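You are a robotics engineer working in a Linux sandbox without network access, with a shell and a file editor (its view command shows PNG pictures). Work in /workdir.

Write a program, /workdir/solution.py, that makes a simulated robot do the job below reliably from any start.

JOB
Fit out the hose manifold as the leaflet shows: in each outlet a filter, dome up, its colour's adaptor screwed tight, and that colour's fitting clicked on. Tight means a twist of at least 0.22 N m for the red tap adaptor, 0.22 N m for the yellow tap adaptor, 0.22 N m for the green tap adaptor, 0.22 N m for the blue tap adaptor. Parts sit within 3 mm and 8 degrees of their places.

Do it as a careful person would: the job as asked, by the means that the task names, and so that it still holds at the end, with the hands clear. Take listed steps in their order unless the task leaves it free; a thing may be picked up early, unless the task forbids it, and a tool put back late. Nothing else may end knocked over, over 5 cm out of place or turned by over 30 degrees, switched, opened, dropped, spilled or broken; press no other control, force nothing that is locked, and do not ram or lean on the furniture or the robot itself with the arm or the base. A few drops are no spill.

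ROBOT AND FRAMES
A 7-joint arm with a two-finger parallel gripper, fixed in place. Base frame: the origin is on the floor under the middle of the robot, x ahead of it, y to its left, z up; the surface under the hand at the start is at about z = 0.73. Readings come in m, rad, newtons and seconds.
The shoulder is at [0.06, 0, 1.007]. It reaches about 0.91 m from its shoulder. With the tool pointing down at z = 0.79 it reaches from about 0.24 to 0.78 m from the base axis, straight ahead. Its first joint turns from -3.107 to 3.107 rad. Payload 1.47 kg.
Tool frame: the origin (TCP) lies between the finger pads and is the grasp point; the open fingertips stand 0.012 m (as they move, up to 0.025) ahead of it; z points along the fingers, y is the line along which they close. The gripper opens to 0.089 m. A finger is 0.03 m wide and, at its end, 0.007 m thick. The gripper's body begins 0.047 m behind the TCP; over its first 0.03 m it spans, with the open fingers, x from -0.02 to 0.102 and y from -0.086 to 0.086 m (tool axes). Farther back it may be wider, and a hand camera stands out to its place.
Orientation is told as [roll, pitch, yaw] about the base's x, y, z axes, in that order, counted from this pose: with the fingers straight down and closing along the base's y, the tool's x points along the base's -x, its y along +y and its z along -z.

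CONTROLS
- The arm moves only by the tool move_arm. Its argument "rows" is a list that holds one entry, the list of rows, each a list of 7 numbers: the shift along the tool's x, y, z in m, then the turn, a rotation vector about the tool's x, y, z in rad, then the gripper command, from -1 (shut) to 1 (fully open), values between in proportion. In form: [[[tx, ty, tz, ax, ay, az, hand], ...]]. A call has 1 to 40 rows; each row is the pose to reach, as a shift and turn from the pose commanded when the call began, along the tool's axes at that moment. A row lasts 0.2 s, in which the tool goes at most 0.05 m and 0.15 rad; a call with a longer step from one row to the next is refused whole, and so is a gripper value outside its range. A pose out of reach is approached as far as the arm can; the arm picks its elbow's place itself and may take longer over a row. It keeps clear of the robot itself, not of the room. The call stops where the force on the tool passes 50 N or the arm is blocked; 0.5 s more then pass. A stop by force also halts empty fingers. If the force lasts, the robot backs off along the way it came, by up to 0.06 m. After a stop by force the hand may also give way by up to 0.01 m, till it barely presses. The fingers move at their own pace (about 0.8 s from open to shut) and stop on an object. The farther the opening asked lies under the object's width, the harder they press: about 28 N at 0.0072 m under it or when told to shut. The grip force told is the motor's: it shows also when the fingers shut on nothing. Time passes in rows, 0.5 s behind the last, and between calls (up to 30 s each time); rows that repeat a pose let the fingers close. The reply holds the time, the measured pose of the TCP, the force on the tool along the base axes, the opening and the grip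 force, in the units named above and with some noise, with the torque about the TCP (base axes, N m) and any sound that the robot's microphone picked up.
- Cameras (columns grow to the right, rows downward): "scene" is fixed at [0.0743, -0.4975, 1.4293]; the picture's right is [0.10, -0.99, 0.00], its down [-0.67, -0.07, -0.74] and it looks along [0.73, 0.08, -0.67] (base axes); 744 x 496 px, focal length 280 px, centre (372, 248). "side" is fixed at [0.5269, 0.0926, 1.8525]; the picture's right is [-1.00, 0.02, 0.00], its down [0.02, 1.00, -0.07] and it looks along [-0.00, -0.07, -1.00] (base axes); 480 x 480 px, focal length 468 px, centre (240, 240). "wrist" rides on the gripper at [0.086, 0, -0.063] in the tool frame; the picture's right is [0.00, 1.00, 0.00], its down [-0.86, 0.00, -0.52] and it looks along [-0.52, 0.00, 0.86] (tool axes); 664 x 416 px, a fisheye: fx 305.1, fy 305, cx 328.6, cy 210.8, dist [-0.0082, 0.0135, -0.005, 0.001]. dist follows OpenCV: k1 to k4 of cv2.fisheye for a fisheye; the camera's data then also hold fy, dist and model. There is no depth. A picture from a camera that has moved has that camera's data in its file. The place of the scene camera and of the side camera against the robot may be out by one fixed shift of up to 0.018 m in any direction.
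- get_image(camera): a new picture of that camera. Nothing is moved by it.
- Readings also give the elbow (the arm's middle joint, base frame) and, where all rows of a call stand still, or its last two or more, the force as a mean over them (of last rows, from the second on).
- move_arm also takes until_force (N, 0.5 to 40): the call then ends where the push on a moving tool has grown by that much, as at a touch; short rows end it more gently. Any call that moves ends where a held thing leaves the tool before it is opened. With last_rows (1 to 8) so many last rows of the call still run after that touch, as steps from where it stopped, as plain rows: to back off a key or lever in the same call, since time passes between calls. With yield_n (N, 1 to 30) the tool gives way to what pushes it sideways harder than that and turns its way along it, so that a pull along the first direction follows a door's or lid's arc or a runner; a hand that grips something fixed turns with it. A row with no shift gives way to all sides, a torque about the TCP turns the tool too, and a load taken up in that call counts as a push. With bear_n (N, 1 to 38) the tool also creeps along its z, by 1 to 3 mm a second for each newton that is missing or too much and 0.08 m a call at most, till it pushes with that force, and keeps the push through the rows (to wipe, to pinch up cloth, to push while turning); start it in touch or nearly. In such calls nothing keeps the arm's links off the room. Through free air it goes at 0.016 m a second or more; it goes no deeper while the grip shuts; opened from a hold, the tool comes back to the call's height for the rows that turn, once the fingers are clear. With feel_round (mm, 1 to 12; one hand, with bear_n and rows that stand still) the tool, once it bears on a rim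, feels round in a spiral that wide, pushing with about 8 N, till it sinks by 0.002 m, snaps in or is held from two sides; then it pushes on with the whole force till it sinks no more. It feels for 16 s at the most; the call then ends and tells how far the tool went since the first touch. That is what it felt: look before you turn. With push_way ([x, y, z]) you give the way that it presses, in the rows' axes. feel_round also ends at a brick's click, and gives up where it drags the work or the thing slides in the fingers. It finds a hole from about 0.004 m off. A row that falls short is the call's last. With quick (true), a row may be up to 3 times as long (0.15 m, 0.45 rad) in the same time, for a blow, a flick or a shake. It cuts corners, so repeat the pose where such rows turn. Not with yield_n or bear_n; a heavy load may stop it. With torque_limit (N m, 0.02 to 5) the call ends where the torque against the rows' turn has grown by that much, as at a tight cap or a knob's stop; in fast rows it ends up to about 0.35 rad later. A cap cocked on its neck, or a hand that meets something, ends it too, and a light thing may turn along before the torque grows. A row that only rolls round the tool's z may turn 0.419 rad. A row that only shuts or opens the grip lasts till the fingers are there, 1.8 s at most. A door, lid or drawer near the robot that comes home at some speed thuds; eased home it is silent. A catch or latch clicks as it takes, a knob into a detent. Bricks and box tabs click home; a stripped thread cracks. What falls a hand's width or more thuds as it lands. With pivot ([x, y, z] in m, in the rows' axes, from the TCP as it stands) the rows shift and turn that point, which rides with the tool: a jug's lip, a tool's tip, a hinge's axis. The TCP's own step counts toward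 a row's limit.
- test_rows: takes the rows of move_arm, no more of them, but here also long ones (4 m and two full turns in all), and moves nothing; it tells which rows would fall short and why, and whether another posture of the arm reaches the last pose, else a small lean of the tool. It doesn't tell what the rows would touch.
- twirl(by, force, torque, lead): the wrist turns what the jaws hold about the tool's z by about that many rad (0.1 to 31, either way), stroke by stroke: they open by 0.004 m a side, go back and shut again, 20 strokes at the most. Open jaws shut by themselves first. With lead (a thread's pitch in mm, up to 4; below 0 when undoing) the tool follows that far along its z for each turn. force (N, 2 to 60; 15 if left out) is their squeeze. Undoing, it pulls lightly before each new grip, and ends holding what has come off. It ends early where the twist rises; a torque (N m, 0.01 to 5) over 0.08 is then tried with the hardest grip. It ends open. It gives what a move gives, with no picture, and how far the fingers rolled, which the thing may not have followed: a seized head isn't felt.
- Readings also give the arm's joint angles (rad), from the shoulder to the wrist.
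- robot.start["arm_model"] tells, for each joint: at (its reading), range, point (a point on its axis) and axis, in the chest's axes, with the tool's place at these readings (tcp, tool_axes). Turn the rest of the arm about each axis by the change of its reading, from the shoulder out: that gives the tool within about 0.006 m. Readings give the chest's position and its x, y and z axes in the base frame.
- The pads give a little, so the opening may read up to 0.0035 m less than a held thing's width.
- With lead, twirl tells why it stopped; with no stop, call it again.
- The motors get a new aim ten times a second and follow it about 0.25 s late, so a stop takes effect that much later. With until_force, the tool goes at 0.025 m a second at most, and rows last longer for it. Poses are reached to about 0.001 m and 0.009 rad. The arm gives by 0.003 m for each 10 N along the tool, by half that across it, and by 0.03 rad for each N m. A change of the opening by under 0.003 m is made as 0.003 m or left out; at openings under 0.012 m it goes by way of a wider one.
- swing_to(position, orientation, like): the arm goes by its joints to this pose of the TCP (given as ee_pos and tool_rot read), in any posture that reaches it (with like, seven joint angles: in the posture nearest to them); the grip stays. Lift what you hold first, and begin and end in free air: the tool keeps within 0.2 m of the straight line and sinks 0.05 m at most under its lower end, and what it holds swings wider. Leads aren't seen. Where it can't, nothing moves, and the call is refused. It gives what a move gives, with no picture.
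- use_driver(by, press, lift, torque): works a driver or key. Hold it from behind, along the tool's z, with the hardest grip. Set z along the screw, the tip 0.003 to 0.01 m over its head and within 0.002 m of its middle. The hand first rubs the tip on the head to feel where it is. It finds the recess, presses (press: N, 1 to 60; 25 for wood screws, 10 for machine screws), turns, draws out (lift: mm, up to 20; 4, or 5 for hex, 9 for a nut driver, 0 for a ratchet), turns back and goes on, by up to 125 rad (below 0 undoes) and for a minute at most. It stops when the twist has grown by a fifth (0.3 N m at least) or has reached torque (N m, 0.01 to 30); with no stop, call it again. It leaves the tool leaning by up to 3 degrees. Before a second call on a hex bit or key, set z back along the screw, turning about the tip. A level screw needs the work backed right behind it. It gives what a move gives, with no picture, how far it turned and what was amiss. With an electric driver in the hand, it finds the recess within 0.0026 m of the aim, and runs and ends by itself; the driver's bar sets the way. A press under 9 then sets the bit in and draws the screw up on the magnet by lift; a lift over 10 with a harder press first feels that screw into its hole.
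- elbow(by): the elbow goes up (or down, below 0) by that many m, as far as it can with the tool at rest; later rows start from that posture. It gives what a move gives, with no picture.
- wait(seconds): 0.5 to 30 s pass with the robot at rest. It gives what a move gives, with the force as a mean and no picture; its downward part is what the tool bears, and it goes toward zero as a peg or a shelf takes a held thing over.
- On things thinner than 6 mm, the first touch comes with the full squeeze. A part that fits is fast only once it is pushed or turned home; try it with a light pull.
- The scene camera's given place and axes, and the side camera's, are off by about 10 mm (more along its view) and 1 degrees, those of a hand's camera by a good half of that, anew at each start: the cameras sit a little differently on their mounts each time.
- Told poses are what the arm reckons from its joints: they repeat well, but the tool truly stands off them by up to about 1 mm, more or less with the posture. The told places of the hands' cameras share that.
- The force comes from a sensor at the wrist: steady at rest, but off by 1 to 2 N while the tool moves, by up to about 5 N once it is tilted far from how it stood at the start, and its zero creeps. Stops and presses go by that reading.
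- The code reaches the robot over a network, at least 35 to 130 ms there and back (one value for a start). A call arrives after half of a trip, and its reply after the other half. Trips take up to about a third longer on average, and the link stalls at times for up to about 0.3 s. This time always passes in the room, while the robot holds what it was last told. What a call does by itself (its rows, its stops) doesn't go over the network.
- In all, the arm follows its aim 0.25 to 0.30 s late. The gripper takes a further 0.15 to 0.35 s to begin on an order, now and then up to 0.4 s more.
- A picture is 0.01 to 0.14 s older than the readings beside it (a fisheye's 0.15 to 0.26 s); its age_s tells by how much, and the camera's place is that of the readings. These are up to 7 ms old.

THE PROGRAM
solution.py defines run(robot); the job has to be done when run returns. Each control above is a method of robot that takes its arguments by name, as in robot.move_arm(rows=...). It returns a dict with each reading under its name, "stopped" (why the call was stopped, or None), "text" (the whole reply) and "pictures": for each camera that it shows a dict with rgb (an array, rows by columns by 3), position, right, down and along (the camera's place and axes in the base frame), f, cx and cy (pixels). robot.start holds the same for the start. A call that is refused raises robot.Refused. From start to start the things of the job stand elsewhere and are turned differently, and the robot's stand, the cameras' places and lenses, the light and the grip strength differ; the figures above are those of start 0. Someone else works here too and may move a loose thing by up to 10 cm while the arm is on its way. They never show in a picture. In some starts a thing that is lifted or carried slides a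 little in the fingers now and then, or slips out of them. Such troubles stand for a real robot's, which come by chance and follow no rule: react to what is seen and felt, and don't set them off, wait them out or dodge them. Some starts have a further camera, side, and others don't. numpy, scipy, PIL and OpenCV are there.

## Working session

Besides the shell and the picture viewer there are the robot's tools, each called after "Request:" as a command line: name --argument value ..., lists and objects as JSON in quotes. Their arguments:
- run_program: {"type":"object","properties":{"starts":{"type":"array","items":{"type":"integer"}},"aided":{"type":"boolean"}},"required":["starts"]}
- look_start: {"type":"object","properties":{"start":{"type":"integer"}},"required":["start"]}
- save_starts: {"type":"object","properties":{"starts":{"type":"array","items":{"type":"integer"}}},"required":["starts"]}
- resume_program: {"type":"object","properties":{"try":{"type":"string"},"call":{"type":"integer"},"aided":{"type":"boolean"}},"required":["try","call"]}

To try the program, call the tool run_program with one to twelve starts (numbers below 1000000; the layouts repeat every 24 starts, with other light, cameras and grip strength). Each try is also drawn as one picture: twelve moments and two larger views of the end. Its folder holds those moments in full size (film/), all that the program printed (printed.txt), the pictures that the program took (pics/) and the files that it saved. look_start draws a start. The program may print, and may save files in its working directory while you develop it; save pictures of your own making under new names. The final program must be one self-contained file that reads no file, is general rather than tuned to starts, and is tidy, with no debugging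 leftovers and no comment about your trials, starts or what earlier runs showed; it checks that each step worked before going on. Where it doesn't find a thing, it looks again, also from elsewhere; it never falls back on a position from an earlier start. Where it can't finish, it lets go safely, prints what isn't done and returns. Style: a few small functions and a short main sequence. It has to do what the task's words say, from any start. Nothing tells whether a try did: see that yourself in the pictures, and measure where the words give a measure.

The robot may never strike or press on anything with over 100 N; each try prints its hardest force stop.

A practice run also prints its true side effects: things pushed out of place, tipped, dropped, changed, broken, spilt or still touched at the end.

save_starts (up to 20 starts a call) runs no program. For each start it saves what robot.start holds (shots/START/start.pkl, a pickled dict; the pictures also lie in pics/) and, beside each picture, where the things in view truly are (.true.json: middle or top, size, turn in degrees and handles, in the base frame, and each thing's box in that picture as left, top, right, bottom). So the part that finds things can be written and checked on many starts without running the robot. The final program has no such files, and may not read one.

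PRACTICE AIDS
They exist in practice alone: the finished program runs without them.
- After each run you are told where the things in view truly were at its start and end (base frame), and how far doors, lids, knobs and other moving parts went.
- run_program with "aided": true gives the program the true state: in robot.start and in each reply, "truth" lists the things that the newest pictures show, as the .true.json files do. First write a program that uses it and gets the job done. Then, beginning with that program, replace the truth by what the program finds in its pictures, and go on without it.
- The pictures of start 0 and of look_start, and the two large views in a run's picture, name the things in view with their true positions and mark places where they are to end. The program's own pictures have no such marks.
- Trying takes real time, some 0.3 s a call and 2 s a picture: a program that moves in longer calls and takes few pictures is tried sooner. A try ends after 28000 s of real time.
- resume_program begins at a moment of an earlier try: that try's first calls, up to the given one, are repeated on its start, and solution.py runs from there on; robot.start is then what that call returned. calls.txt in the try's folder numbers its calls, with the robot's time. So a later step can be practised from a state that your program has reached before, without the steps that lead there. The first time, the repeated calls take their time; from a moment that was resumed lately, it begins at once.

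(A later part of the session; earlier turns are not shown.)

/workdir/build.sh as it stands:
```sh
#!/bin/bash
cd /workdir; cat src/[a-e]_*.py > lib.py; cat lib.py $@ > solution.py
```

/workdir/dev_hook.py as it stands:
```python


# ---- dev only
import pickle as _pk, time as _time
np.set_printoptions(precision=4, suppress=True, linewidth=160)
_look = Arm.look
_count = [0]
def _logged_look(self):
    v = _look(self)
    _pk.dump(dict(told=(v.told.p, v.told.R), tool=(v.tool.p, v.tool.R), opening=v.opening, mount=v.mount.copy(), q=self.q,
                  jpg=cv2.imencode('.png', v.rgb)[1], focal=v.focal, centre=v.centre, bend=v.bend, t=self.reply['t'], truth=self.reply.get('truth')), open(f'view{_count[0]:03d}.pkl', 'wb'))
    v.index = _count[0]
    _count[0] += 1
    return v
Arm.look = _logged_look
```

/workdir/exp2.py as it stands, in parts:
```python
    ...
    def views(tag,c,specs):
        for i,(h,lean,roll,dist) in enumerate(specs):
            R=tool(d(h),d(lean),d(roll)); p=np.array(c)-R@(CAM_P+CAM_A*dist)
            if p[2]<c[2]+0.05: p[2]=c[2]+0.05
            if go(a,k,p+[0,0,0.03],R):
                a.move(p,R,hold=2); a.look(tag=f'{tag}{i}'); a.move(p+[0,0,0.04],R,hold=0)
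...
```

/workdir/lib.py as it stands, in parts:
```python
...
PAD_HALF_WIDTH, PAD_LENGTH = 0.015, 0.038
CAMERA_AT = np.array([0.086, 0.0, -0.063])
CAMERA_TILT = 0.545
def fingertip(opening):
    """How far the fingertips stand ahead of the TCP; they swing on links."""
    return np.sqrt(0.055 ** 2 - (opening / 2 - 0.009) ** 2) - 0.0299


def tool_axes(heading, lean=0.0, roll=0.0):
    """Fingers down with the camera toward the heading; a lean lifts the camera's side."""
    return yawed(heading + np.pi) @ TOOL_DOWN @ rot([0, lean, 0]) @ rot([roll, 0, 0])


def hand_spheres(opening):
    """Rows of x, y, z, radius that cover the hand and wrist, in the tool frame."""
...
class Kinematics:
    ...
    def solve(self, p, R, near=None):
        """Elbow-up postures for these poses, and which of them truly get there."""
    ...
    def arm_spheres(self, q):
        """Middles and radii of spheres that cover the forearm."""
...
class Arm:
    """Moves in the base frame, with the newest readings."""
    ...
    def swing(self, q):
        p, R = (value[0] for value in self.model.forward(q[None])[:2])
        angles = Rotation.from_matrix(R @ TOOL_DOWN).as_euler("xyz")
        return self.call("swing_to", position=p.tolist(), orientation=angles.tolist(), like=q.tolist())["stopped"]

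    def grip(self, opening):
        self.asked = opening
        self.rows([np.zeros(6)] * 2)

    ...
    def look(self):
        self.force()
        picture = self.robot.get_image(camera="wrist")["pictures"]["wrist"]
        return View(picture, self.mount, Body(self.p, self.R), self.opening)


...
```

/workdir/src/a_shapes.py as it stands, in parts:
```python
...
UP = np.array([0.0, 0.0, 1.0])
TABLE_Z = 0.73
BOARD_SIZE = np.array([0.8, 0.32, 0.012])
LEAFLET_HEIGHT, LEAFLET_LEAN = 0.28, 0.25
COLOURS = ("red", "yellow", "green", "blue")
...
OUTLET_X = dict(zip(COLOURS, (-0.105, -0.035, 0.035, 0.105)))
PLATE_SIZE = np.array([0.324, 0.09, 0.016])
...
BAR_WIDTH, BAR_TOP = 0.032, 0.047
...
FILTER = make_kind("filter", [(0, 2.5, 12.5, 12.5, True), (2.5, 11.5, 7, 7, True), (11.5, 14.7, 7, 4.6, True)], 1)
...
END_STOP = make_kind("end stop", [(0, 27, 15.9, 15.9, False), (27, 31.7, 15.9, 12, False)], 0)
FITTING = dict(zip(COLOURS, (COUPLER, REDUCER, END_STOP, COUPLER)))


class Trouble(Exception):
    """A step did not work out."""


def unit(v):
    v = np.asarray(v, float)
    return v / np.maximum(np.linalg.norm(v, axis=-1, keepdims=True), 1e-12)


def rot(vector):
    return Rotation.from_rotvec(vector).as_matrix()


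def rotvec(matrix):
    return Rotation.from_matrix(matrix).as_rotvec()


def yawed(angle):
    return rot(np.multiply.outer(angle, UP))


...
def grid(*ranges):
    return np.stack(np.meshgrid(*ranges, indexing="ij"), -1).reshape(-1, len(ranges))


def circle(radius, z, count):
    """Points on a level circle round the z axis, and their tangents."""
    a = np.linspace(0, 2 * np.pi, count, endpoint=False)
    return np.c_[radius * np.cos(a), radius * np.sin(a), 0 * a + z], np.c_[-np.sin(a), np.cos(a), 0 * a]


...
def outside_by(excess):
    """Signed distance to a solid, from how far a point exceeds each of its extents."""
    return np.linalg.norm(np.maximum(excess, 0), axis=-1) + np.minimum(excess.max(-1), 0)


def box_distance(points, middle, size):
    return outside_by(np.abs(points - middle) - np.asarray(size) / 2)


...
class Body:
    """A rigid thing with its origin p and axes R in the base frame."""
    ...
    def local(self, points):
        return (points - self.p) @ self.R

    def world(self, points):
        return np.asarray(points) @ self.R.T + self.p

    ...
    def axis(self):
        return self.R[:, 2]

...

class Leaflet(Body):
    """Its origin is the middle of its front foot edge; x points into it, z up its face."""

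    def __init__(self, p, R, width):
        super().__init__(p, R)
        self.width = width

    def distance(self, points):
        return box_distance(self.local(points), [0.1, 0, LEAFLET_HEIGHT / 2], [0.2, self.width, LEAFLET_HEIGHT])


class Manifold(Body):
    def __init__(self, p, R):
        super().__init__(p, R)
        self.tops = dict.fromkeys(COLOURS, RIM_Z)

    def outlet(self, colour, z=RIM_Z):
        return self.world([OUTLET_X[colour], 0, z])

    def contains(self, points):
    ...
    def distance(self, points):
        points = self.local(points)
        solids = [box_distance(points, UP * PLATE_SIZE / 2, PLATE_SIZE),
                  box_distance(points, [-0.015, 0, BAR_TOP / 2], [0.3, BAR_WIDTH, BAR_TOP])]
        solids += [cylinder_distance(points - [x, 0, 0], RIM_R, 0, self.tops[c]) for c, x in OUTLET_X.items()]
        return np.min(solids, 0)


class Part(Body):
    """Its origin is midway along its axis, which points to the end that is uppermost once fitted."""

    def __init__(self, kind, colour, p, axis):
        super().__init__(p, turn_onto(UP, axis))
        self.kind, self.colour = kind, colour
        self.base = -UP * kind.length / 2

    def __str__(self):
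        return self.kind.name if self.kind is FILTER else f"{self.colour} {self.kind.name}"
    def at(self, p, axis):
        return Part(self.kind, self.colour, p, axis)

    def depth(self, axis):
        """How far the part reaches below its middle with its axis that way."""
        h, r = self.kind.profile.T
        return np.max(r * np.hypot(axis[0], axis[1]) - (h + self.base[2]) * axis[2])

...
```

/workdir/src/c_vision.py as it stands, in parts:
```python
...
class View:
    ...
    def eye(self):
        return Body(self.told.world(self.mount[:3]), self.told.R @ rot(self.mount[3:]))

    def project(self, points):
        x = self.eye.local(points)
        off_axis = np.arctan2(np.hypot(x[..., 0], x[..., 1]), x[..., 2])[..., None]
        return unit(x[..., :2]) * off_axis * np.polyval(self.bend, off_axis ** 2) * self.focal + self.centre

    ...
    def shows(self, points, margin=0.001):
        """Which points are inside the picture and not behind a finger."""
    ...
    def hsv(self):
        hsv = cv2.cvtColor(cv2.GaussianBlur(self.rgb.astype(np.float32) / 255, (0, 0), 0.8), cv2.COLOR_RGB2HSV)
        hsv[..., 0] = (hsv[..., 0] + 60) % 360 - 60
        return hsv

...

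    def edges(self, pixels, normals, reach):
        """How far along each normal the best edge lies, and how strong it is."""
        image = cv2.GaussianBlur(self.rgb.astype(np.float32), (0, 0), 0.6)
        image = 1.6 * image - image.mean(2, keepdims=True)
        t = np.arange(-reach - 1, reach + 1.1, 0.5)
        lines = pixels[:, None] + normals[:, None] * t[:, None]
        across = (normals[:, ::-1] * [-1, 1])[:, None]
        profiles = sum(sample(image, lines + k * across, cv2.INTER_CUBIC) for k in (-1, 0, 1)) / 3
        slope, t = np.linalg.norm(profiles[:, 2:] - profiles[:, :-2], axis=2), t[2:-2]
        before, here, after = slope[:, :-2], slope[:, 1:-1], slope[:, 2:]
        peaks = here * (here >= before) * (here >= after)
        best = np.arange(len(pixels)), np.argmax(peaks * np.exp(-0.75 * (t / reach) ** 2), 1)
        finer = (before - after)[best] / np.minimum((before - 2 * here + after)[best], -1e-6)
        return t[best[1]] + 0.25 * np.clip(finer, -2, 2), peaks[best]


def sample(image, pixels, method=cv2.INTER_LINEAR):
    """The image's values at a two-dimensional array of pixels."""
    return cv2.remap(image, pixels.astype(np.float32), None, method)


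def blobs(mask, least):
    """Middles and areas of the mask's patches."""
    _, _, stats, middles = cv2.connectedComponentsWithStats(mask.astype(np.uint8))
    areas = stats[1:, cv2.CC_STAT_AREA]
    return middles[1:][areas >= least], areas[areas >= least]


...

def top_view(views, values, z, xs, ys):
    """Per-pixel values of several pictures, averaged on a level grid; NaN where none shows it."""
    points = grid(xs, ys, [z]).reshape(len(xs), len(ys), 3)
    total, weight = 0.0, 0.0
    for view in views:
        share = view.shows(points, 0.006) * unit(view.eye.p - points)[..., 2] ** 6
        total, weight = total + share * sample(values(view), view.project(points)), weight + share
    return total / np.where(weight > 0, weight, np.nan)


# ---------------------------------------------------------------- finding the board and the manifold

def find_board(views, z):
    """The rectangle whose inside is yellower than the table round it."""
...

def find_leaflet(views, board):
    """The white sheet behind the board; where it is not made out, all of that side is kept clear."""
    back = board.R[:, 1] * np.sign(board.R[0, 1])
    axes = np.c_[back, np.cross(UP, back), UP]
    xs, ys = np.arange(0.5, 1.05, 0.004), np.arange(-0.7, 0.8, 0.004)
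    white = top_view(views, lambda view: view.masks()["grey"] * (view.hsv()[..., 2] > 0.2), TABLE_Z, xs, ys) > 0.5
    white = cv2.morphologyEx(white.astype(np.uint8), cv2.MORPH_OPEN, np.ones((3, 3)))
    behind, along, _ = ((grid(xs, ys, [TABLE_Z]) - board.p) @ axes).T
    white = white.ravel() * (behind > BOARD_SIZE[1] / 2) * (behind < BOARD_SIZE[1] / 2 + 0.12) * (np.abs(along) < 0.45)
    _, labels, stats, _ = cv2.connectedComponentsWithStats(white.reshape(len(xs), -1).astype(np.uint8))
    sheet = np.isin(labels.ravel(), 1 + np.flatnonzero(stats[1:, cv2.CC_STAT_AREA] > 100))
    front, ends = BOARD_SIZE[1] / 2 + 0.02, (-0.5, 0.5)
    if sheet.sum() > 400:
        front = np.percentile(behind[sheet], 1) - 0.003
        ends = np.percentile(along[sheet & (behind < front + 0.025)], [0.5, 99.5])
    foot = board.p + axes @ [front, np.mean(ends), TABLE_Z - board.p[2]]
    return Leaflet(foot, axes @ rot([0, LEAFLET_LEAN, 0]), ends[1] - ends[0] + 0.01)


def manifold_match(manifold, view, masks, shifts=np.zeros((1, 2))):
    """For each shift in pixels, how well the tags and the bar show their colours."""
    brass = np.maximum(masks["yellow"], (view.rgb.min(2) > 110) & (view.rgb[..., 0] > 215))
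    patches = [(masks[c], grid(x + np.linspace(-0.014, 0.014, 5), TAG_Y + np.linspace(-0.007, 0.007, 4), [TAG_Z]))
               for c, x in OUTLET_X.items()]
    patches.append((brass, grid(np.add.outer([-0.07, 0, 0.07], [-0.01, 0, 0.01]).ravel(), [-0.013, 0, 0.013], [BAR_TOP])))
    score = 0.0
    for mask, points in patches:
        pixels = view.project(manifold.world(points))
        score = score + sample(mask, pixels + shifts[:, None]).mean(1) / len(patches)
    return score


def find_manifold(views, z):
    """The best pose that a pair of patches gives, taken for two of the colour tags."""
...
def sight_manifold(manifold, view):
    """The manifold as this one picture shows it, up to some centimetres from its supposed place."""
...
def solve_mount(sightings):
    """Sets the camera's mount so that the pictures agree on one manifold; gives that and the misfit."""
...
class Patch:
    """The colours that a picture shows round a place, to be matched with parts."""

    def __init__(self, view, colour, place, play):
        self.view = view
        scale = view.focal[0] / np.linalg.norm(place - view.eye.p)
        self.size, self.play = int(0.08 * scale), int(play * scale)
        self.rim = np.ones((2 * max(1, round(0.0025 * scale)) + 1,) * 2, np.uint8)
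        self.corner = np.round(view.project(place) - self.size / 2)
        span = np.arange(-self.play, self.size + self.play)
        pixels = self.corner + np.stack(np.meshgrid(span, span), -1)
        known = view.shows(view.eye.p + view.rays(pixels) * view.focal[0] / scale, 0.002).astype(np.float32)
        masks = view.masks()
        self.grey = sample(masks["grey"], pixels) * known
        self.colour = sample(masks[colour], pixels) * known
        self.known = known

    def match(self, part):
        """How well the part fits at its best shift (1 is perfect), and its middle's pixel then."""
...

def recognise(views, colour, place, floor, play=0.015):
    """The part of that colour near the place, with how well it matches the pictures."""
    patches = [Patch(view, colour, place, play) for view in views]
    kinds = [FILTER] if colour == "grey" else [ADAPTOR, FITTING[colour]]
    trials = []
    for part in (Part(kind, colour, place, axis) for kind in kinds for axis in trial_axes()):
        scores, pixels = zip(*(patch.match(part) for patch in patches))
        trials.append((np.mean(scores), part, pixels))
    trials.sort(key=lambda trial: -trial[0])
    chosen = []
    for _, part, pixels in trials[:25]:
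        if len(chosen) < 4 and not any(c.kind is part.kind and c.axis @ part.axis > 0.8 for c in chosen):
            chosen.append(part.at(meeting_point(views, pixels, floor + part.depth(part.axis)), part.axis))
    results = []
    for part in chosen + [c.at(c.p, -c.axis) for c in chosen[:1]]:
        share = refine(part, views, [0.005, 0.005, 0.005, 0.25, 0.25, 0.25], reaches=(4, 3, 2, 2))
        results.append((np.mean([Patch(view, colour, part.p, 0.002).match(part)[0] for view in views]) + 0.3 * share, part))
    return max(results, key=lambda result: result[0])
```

View /workdir/v/a.png

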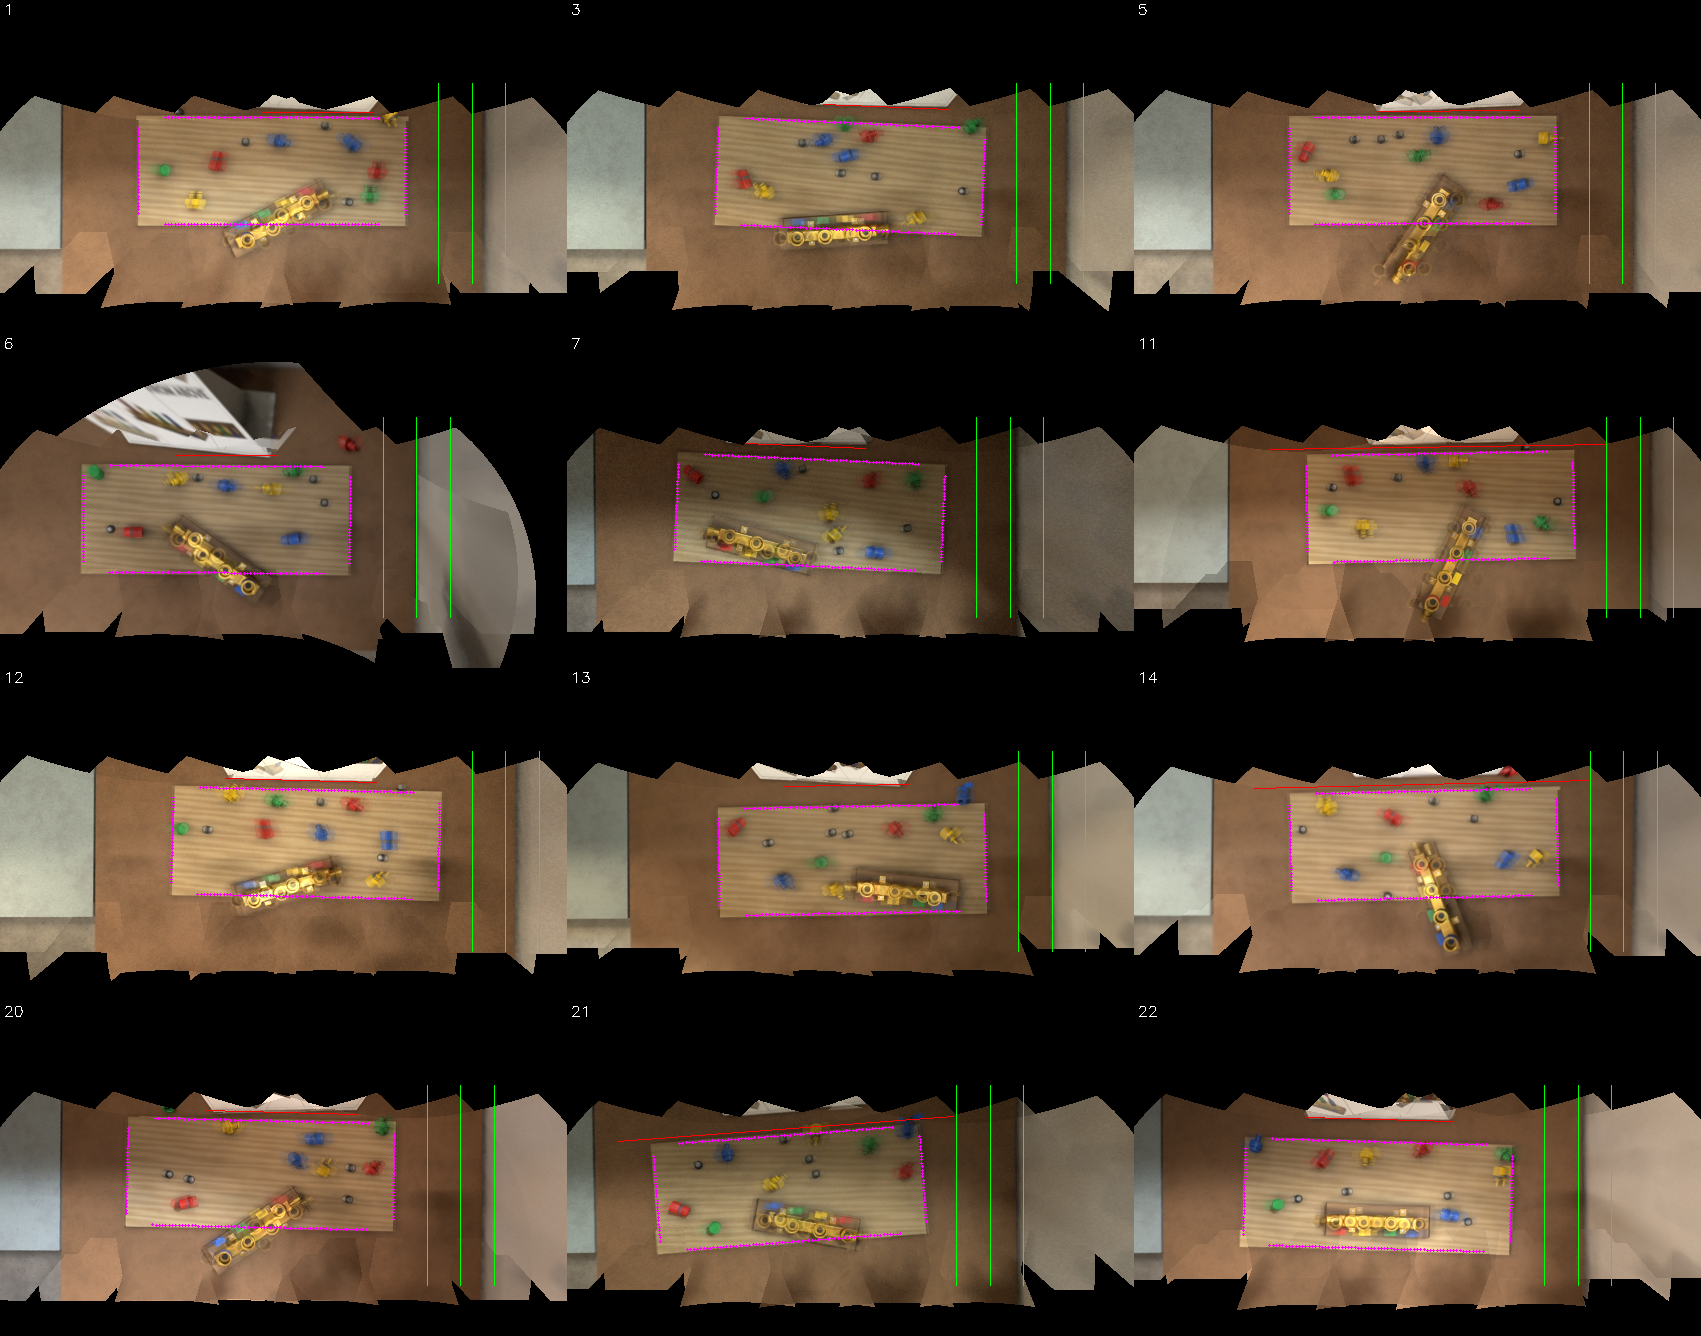

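```bash
cd /workdir; python3 - <<'E'
import re
p='src/a_shapes.py'; s=open(p).read()
s=s.replace("LEAFLET_HEIGHT, LEAFLET_LEAN = 0.28, 0.25","LEAFLET_SIZE, LEAFLET_LEAN = np.array([0.15, 0.42, 0.3]), 0.4")
a=s.index("class Leaflet"); b=s.index("class Manifold")
s=s[:a]+'''class Leaflet(Body):
    """Its origin is the middle of its front foot edge; x points into it, z up its face."""

    def __init__(self, p, R, width):
        super().__init__(p, R)
        self.size = np.array([LEAFLET_SIZE[0], width, LEAFLET_SIZE[2]])

    def distance(self, points):
        return box_distance(self.local(points), self.size * [0.5, 0, 0.5], self.size)

    def hulls(self):
        return [self.world(grid([0, 0.05], np.linspace(-0.5, 0.5, 9) * self.size[1], [0, self.size[2]]))]


'''+s[b:]
s=s.replace('''        return np.min(solids, 0)


class Part''','''        return np.min(solids, 0)

    def hulls(self):
        """Sets of points whose convex hulls cover it."""
        hulls = [grid([x, x + 0.081], [-0.046, 0.046], [0, 0.017]) for x in (-0.162, -0.081, 0, 0.081)]
        hulls += [grid([x, x + 0.077], [-0.02, 0.02], [0, BAR_TOP + 0.002]) for x in (-0.17, -0.093, -0.016, 0.061)]
        hulls += [np.vstack([circle(0.021, z, 10)[0] for z in (0.02, self.tops[c] + 0.002)]) + [x, 0, 0]
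                  for c, x in OUTLET_X.items()]
        return [self.world(hull) for hull in hulls]


class Part''')
open(p,'w').write(s)

p='src/c_vision.py'; s=open(p).read()
s=s.replace('''    def edges(self, pixels''','''    def free_of(self, screens):
        """The pixels that show none of these bodies."""
        mask = np.ones(self.rgb.shape[:2], np.float32)
        for hull in (hull for screen in screens for hull in screen.hulls()):
            cv2.fillConvexPoly(mask, cv2.convexHull(np.round(self.project(hull)).astype(np.int32)), 0)
        return mask

    def edges(self, pixels''')
a=s.index("def top_view"); b=s.index("# ---------------------------------------------------------------- finding the board")
s=s[:a]+'''def top_view(views, values, z, xs, ys, screens=()):
    """Per-pixel values of several pictures, averaged on a level grid; NaN where none shows it."""
    points = grid(xs, ys, [z]).reshape(len(xs), len(ys), 3)
    total, weight = 0.0, 0.0
    for view in views:
        pixels = view.project(points)
        share = view.shows(points, 0.006) * sample(view.free_of(screens), pixels) * unit(view.eye.p - points)[..., 2] ** 8
        value = sample(values(view), pixels).reshape(*share.shape, -1)
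        total, weight = total + share[..., None] * value, weight + share[..., None]
    return np.squeeze(total / np.where(weight > 0, weight, np.nan))


'''+s[b:]
a=s.index("def find_leaflet"); b=s.index("def manifold_match")
s=s[:a]+'''def find_table_ends(views, board):
    """The y at which the table's wood ends on either side of the board; a wall may stand there."""
    ends = []
    for side in (-1, 1):
        ys = board.p[1] + side * (BOARD_SIZE[0] / 2 + np.arange(0.04, 0.3, 0.005))
        saturation = top_view(views, lambda view: view.hsv()[..., 1], TABLE_Z, board.p[0] + np.linspace(-0.15, 0.15, 31), ys)
        profile = np.median(np.nan_to_num(saturation), 0)
        ends.append(ys[np.argmax(np.r_[profile[:-1] < 0.75 * np.median(profile[:12]), True])])
    return ends


def find_leaflet(views, board):
    """The foot edge of the white sheet behind the board; if not made out, that whole side is kept clear."""
    xs = board.p[0] + BOARD_SIZE[1] / 2 + np.arange(-0.03, 0.13, 0.003)
    ys = board.p[1] + np.arange(-0.45, 0.45, 0.003)
    saturation, value = np.moveaxis(top_view(views, lambda view: view.hsv()[..., 1:], TABLE_Z, xs, ys), 2, 0)
    white = (saturation < 0.7 * np.nanpercentile(saturation, 80)) & (value > np.nanpercentile(value, 30))
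    white &= (board.inset(grid(xs, ys, [TABLE_Z])) < -0.005).reshape(white.shape)
    white = cv2.morphologyEx(white.astype(np.uint8), cv2.MORPH_OPEN, np.ones((2, 9)))
    columns = np.flatnonzero(white.any(0))
    x, y = xs[white.argmax(0)[columns]], ys[columns]
    best = np.zeros(len(x), bool)
    for i in range(0, len(x) - 50, 3):
        on_line = np.abs(x - x[i] - (y - y[i]) * (x[i + 50] - x[i]) / (y[i + 50] - y[i])) < 0.005
        best = max(best, on_line, key=np.sum)
    if best.sum() < 90:
        foot = [board.p[0] + BOARD_SIZE[1] / 2 + 0.03, board.p[1], TABLE_Z]
        return Leaflet(foot, rot([0, LEAFLET_LEAN, 0]), BOARD_SIZE[0])
    slope, offset = np.polyfit(y[best], x[best], 1)
    middle, width = (y[best].max() + y[best].min()) / 2, max(np.ptp(y[best]), 2 * LEAFLET_SIZE[1] - np.ptp(y[best]))
    return Leaflet([offset + slope * middle - 0.003, middle, TABLE_Z], yawed(-slope) @ rot([0, LEAFLET_LEAN, 0]), width)


'''+s[b:]
s=s.replace('''    def __init__(self, view, colour, place, play):''','''    def __init__(self, view, colour, place, play, screens=()):''')
s=s.replace('''0.002).astype(np.float32)
        masks = view.masks()''','''0.002)
        known = known * sample(view.free_of(screens), pixels)
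        masks = view.masks()''')
s=s.replace("def recognise(views, colour, place, floor, play=0.015):","def recognise(views, colour, place, floor, screens):")
s=s.replace("[Patch(view, colour, place, play) for view in views]","[Patch(view, colour, place, 0.015, screens) for view in views]")
s=s.replace('''        results.append((np.mean([Patch(view, colour, part.p, 0.002).match(part)[0] for view in views]) + 0.3 * share, part))
''','''        match = np.mean([Patch(view, colour, part.p, 0.002, screens).match(part)[0] for view in views])
        results.append((0.75 * match + 0.25 * share, part))
''')
s=s.rstrip('\n')+'''


def colour_spots(views, xs, ys, z, screens):
    """Colour and place of each patch on the table that could be a part."""
    names = (*COLOURS, "grey")
    maps = top_view(views, lambda view: np.dstack([*map(view.masks().get, names)]), z, xs, ys, screens)
    cell = xs[1] - xs[0]
    spots = []
    for k, colour in enumerate(names):
        mask = (maps[..., k] > 0.4).astype(np.uint8)
        for (j, i), area in zip(*blobs(cv2.morphologyEx(mask, cv2.MORPH_CLOSE, np.ones((4, 4))), 1.3e-4 / cell ** 2)):
            if area * cell ** 2 < 0.005:
                spots.append((colour, np.array([xs[0] + i * cell, ys[0] + j * cell, z])))
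    return spots


'''
open(p,'w').write(s)
E
cat > src/d_plan.py <<'E'
# ---------------------------------------------------------------- planning

HOVER = 0.05
Grasp = namedtuple("Grasp", "p R way q opening")
Landing = namedtuple("Landing", "part R q")


class Scene:
    """Where everything is thought to be."""

    def __init__(self, board, manifold, leaflet, ends):
        self.board, self.manifold, self.leaflet, self.ends = board, manifold, leaflet, ends
        self.parts = []
        self.reserved = []

    def floor(self, points):
        return self.board.p[2] - BOARD_SIZE[2] * (self.board.inset(points) < 0)

    def ground_distance(self, points):
        return np.minimum(points[..., 2] - self.board.p[2] + BOARD_SIZE[2], self.board.distance(points))

    def clearance(self, points, radii, skip=None):
        """The room, up to 0.03, that each set of spheres has beyond a small safety margin."""
        radii = np.broadcast_to(radii, points.shape[:-1])
        y = points[..., 1]
        room = np.min([self.ground_distance(points) - 0.002, self.leaflet.distance(points) - 0.006,
                       y - self.ends[0] - 0.02, self.ends[1] - y - 0.02], 0) - radii
        for body in [self.manifold, *self.reserved, *(part for part in self.parts if part is not skip)]:
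            extent = 0.06 if isinstance(body, Part) else 0.22
            near = np.linalg.norm(points - body.p, axis=-1) < extent + radii
            room[near] = np.minimum(room[near], body.distance(points[near]) - radii[near] - 0.003)
        return np.minimum(room.min(-1), 0.03)

    def hand_room(self, p, R, opening, skip=None, load=None):
        spheres = hand_spheres(opening) if load is None else np.vstack([hand_spheres(opening), load])
        return self.clearance(spheres[:, :3] @ R.swapaxes(-1, -2) + p[..., None, :], spheres[:, 3], skip)

    def spots(self, part):
        """Level, free places within easy reach where the part could be put down."""
        points = grid(self.board.p[0] + np.arange(-0.24, 0.1, 0.04), self.board.p[1] + np.arange(-0.36, 0.37, 0.04), [0])
        points[:, 2] = self.floor(points)
        free = np.abs(self.board.inset(points)) > 0.035
        free &= np.abs(np.hypot(points[:, 0], points[:, 1]) - 0.54) < 0.16
        for body in [self.manifold, *self.reserved, *(other for other in self.parts if other is not part)]:
            free &= body.distance(points + 0.015 * UP) > 0.06
        return points[free]


def workable(scene, model, p, R, way, opening, skip=None):
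    """For hand poses that are approached along `way`: postures, and a cost that is infinite if they won't do."""
    room = np.min([scene.hand_room(p + back * way, R, opening, skip) for back in (0, 0.02, HOVER)], 0)
    q, cost = np.zeros((len(p), 7)), np.full(len(p), np.inf)
    free = np.flatnonzero(room > 0)
    if len(free):
        low, there = model.solve(p[free], R[free])
        q[free], above = model.solve((p + HOVER * way)[free], R[free])
        good = there & above & (np.abs(q[free] - low).max(1) < 0.6) & (scene.clearance(*model.arm_spheres(low), skip) > 0)
        strain = np.maximum(0, 0.9 - low[:, 3]) + 0.3 * np.maximum(0, np.abs(low[:, 6]) - 2.3) + np.maximum(0, -1.1 - low[:, 5])
        cost[free] = np.where(good, strain + 60 * np.maximum(0, 0.005 - room[free]), np.inf)
    return q, cost


def grip_width(kind):
    return 2 * kind.grip[2]


def pad_overlap(kind, slant, spots):
    """How well a pad holds with the part's base at these spots (x, z from the fingertip) and this slant."""
    along = np.array([np.sin(slant), -np.cos(slant)])
    line = spots[:, None] + np.outer(np.linspace(*kind.grip[:2], 12), along)
    inside = -outside_by(np.abs(line - [0, -PAD_LENGTH / 2]) - [PAD_HALF_WIDTH, PAD_LENGTH / 2 - 0.0015])
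    length = (inside > 0).mean(1) * (kind.grip[1] - kind.grip[0])
    quality = np.minimum(length / min(0.016, kind.grip[1] - kind.grip[0]), 1) + np.clip(inside.max(1) / 0.008, 0, 1)
    lowest = np.min((grid([-PAD_HALF_WIDTH, PAD_HALF_WIDTH], [0, -PAD_LENGTH]) - spots[:, None]) @ along, 1)
    return quality * (lowest > (0.004 if abs(slant) < 1.3 or kind is FILTER else -1))


def side_grasps(scene, model, part):
    """Grasps across the part, cheapest first. The slant is the angle from its axis to the hand's back."""
    kind, opening = part.kind, grip_width(part.kind) + (0.018 if part.kind is FILTER else 0.013)
    upper = unit(UP - part.axis * part.axis[2] + 1e-6 * part.R[:, 0])
    across = rot(np.outer(np.radians(np.arange(0, 360, 10)), part.axis)) @ np.cross(upper, part.axis)
    across = across[np.abs(across[:, 2]) < 0.55]
    tips = grid([-PAD_HALF_WIDTH, PAD_HALF_WIDTH], np.array([-1, 1]) * (opening / 2 + 0.007), [fingertip(opening - 0.008)])
    found = []
    for slant in np.radians(np.r_[-165:-70:15, -70:71:5, 75:166:15]):
        along = np.array([np.sin(slant), 0, -np.cos(slant)])
        grips = grid(np.linspace(-0.014, 0.014, 15), [0], np.linspace(-0.02, 0.006, 14))
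        bases = grips - along * np.mean(kind.grip[:2])
        quality = pad_overlap(kind, slant, bases[:, ::2]) - 10 * np.abs(grips[:, 0])
        middles = bases + along * kind.length / 2 + UP * fingertip(grip_width(kind))
        for y in across:
            R = np.c_[part.axis, y, np.cross(part.axis, y)] @ np.array([along, [0, 1, 0], np.cross(along, [0, 1, 0])])
            if R[2, 2] < -0.3:
                p = part.p - middles @ R.T
                score = quality * (scene.ground_distance(p[:, None] + tips @ R.T).min(1) > 0.003)
                if score.max() > 0.9:
                    found.append((p[score.argmax()], R, 2 - score.max() + 1.5 * abs(y[2]) + 0.5 * (1 + R[2, 2]), slant))
    if not found:
        return []
    p, R, cost, slants = map(np.array, zip(*found))
    way = unit(UP - R[:, :, 1] * R[:, 2:, 1] - 0.6 * R[:, :, 2])
    q, strain = workable(scene, model, p, R, way, opening, part)
    return [(cost[i] + strain[i], slants[i], Grasp(p[i], R[i], way[i], q[i], opening))
            for i in np.argsort(cost + strain) if np.isfinite(strain[i])]


def top_grasp(scene, model, part, heading):
    """A grasp straight down an upright part, as is needed to fit it, or None."""
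    if part.axis[2] < np.cos(0.15):
        return None
    opening = grip_width(part.kind) + 0.02
    headings = heading + np.radians(np.arange(-180, 180, 15))
    R = tool_axes(headings)
    p = np.tile(part.world(part.base) + UP * (TIP_HEIGHT[part.kind.name] + fingertip(grip_width(part.kind))), (len(R), 1))
    q, cost = workable(scene, model, p, R, UP, opening, part)
    best = np.argmin(cost + 0.1 * np.abs(headings - heading))
    return Grasp(p[best], R[best], UP, q[best], opening) if np.isfinite(cost[best]) else None


def can_stand_up(scene, model, part, spots, headings):
    """Whether the part could be stood up if it lay at these spots with its foot toward these headings."""
    cost = 0.0
    for lean, height in ((0.96, 0.03), (-0.61, 0.036)):
        R = tool_axes(headings, lean)
        cost = cost + workable(scene, model, spots + UP * height, R, UP, 0.05, part)[1]
    return cost


def best_landing(scene, model, part, grasp, tilt):
    """The best way to put the part down from this grasp with its axis that far from upright."""
    hand = Body(grasp.p, grasp.R)
    middle, along = hand.local(part.p), part.axis @ grasp.R
    slant = np.arctan2(along[0], -along[2])
    spots = scene.spots(part)
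    index, headings = grid(np.arange(len(spots)), np.radians(np.arange(-180, 180, 30))).T
    spots = spots[index.astype(int)]
    R = tool_axes(headings, slant - np.sign(slant) * tilt)
    axes = R @ along
    places = spots + UP * (part.depth(axes[0]) if len(axes) else 0)
    p = places - R @ middle
    cost = 1.5 * np.linalg.norm(spots - part.p, axis=1) + 1.5 * np.linalg.norm(spots - scene.manifold.p, axis=1)
    cost += 0.1 * np.linalg.norm(rotvec(R @ grasp.R.T), axis=1) if len(R) else 0
    free = np.flatnonzero(scene.hand_room(p, R, grasp.opening, part) > 0)
    order = free[np.argsort(cost[free])]
    for batch in np.split(order, range(150, len(order), 150)) if len(order) else []:
        q, strain = workable(scene, model, p[batch], R[batch], UP, grasp.opening + 0.008, part)
        if tilt > 1.3 and part.kind is not FILTER:
            strain += can_stand_up(scene, model, part, spots[batch], np.arctan2(-axes[batch, 1], -axes[batch, 0]))
        best = np.argmin(cost[batch] + strain)
        if np.isfinite(strain[best]):
            i = batch[best]
            return Landing(part.at(places[i], axes[i]), R[i], q[best])
    return None


def plan_move(scene, model, part):
    """A grasp and a landing that leave the part upright in easy reach, or else lying ready for that."""
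    options = side_grasps(scene, model, part)
    tilts = (0.0, 0.35, 0.7, 2.1) if part.kind is FILTER else (0.0, np.pi / 2)
    for worst in (1.6, np.inf):
        for tilt in tilts:
            tried = set()
            for cost, slant, grasp in options:
                lean = slant - np.sign(slant) * tilt
                if cost < worst and -0.65 < lean < 1.15 and slant not in tried and len(tried) < 6:
                    tried.add(slant)
                    landing = best_landing(scene, model, part, grasp, tilt)
                    if landing is not None:
                        return grasp, landing
    raise Trouble(f"no way to take the {part}")


def plan_slide(scene):
    """The nearest pose with all outlets over the board, and the parts that are in the way there."""
    manifold = scene.manifold
    yaw = np.arctan2(manifold.R[1, 0], manifold.R[0, 0])
    moves = grid(np.linspace(-0.04, 0.16, 21), np.linspace(-0.14, 0.14, 15), np.radians(np.linspace(-90, 90, 25)))

    def placed(moves, points):
        return points @ yawed(yaw + moves[:, 2]).swapaxes(1, 2) + (manifold.p + moves * [1, 1, 0])[:, None]

    outlets = placed(moves, grid([OUTLET_X["red"], OUTLET_X["blue"]], [0], [0]))
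    inset, reach = scene.board.inset(outlets).min(1), np.linalg.norm(outlets[..., :2], axis=2).max(1)
    cost = np.linalg.norm(moves * [1, 1, 0.12], axis=1) + 2 * np.maximum(0, 0.04 - inset) + 2 * np.maximum(0, reach - 0.66)
    moves, cost = (value[(inset > 0.015) & (reach < 0.72)] for value in (moves, cost))
    places = np.array([part.p for part in scene.parts]).reshape(-1, 3)
    radii = np.array([0.014 if part.kind is FILTER else 0.03 for part in scene.parts])
    room = np.ones((len(moves), len(places)))
    for share in np.linspace(0, 1, 9):
        offsets = (places - (manifold.p + share * moves * [1, 1, 0])[:, None]) @ yawed(yaw + share * moves[:, 2])
        gap = outside_by(np.abs(offsets[..., :2]) - PLATE_SIZE[:2] / 2) - radii
        allowed = np.minimum(gap - 0.002, 0.008) if share == 0 else allowed
        room = np.minimum(room, gap - allowed)
    best = np.argmin(cost + np.sum(room < 0, 1) + np.sum(np.maximum(0, 0.025 + radii * 0 - gap), 1))
    target = Manifold([*(manifold.p[:2] + moves[best, :2]), scene.board.p[2]], yawed(yaw + moves[best, 2]))
    return target, [part for part, left in zip(scene.parts, room[best]) if left < 0]


E
python3 - <<'E'
p='/workdir/src/a_shapes.py'; s=open(p).read()
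s=s.replace('''

class Trouble''','''# How far above a part's foot the fingertips hold it for fitting.
TIP_HEIGHT = {"filter": 0.005, "adaptor": 0.013, "coupler": 0.008, "reducer": 0.008, "end stop": 0.008}


class Trouble''').replace("COUPLER)))\n# How","COUPLER)))\n# How")
open(p,'w').write(s)
E
cat > src/e_job.py <<'E'
# ---------------------------------------------------------------- looking

def steepest(views, place):
    """The two pictures that show the place most nearly from above."""
    around = place + circle(0.025, 0.0, 6)[0]
    return sorted(views, key=lambda view: -view.shows(around).mean() * unit(view.eye.p - place)[2])[:2]


def find_parts(scene, views):
    """All loose parts that the pictures show."""
    screens = [scene.manifold, scene.leaflet]
    xs, ys = np.arange(0.24, 0.98, 0.003), np.arange(scene.ends[0] + 0.01, scene.ends[1], 0.003)
    found = []
    for colour, place in colour_spots(views, xs, ys, scene.board.p[2] + 0.01, screens):
        found.append(recognise(steepest(views, place), colour, place, scene.floor(place), screens))
    parts = []
    for score, part in sorted(found, key=lambda item: -item[0]):
        resting = abs(part.p[2] - part.depth(part.axis) - scene.floor(part.p)) < 0.016
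        if score > 0.55 and resting and all(np.linalg.norm(part.p - other.p) > 0.02 for other in parts):
            part.score = score
            parts.append(part)
    return parts


E
cat > exp3.py <<'E'
def run(robot):
    arm=Arm(robot); views=[]
    def goto(p,R):
        q,ok=arm.model.solve(p,R)
        if not ok[0]: return False
        arm.swing(q[0]); return True
    for h in (-0.5,0.5):
        R=tool_axes(h,0.6)
        if goto([0.52,0.05+0.2*h,1.17]-R@CAMERA_AT,R): views.append(arm.look())
    m=find_manifold(views,0.742); b=find_board(views,0.742)
    h=np.arctan2(*(-m.R[1::-1,1])); S=[]
    for dh,lean,roll in [(0,0.4,0),(0,0,0),(1.57,0.2,0.2),(2.4,0.45,0.2),(3.14,0.6,0),(-2.4,0.45,-0.2),(-1.57,0.2,-0.2)]:
        R=tool_axes(h+dh,lean,roll); look=R@[-np.sin(CAMERA_TILT),0,np.cos(CAMERA_TILT)]
        if goto(m.world([0,-0.015,0.04])-0.22*look-R@CAMERA_AT,R):
            v=arm.look(); s=sight_manifold(m,v)
            if s: S.append((v,s))
    m,e=solve_mount(S)
    for dy in (-0.33,-0.11,0.11,0.33):
        R=tool_axes(0,0.62)
        if goto(b.p+[0.03,dy,0.35]-R@CAMERA_AT,R): arm.look()
    _pk.dump((arm.mount,m.p,m.R,b.p),open('cal.pkl','wb'))
E
./build.sh dev_hook.py exp3.py; python3 -c "import lib"
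```

```text
(no output)
```

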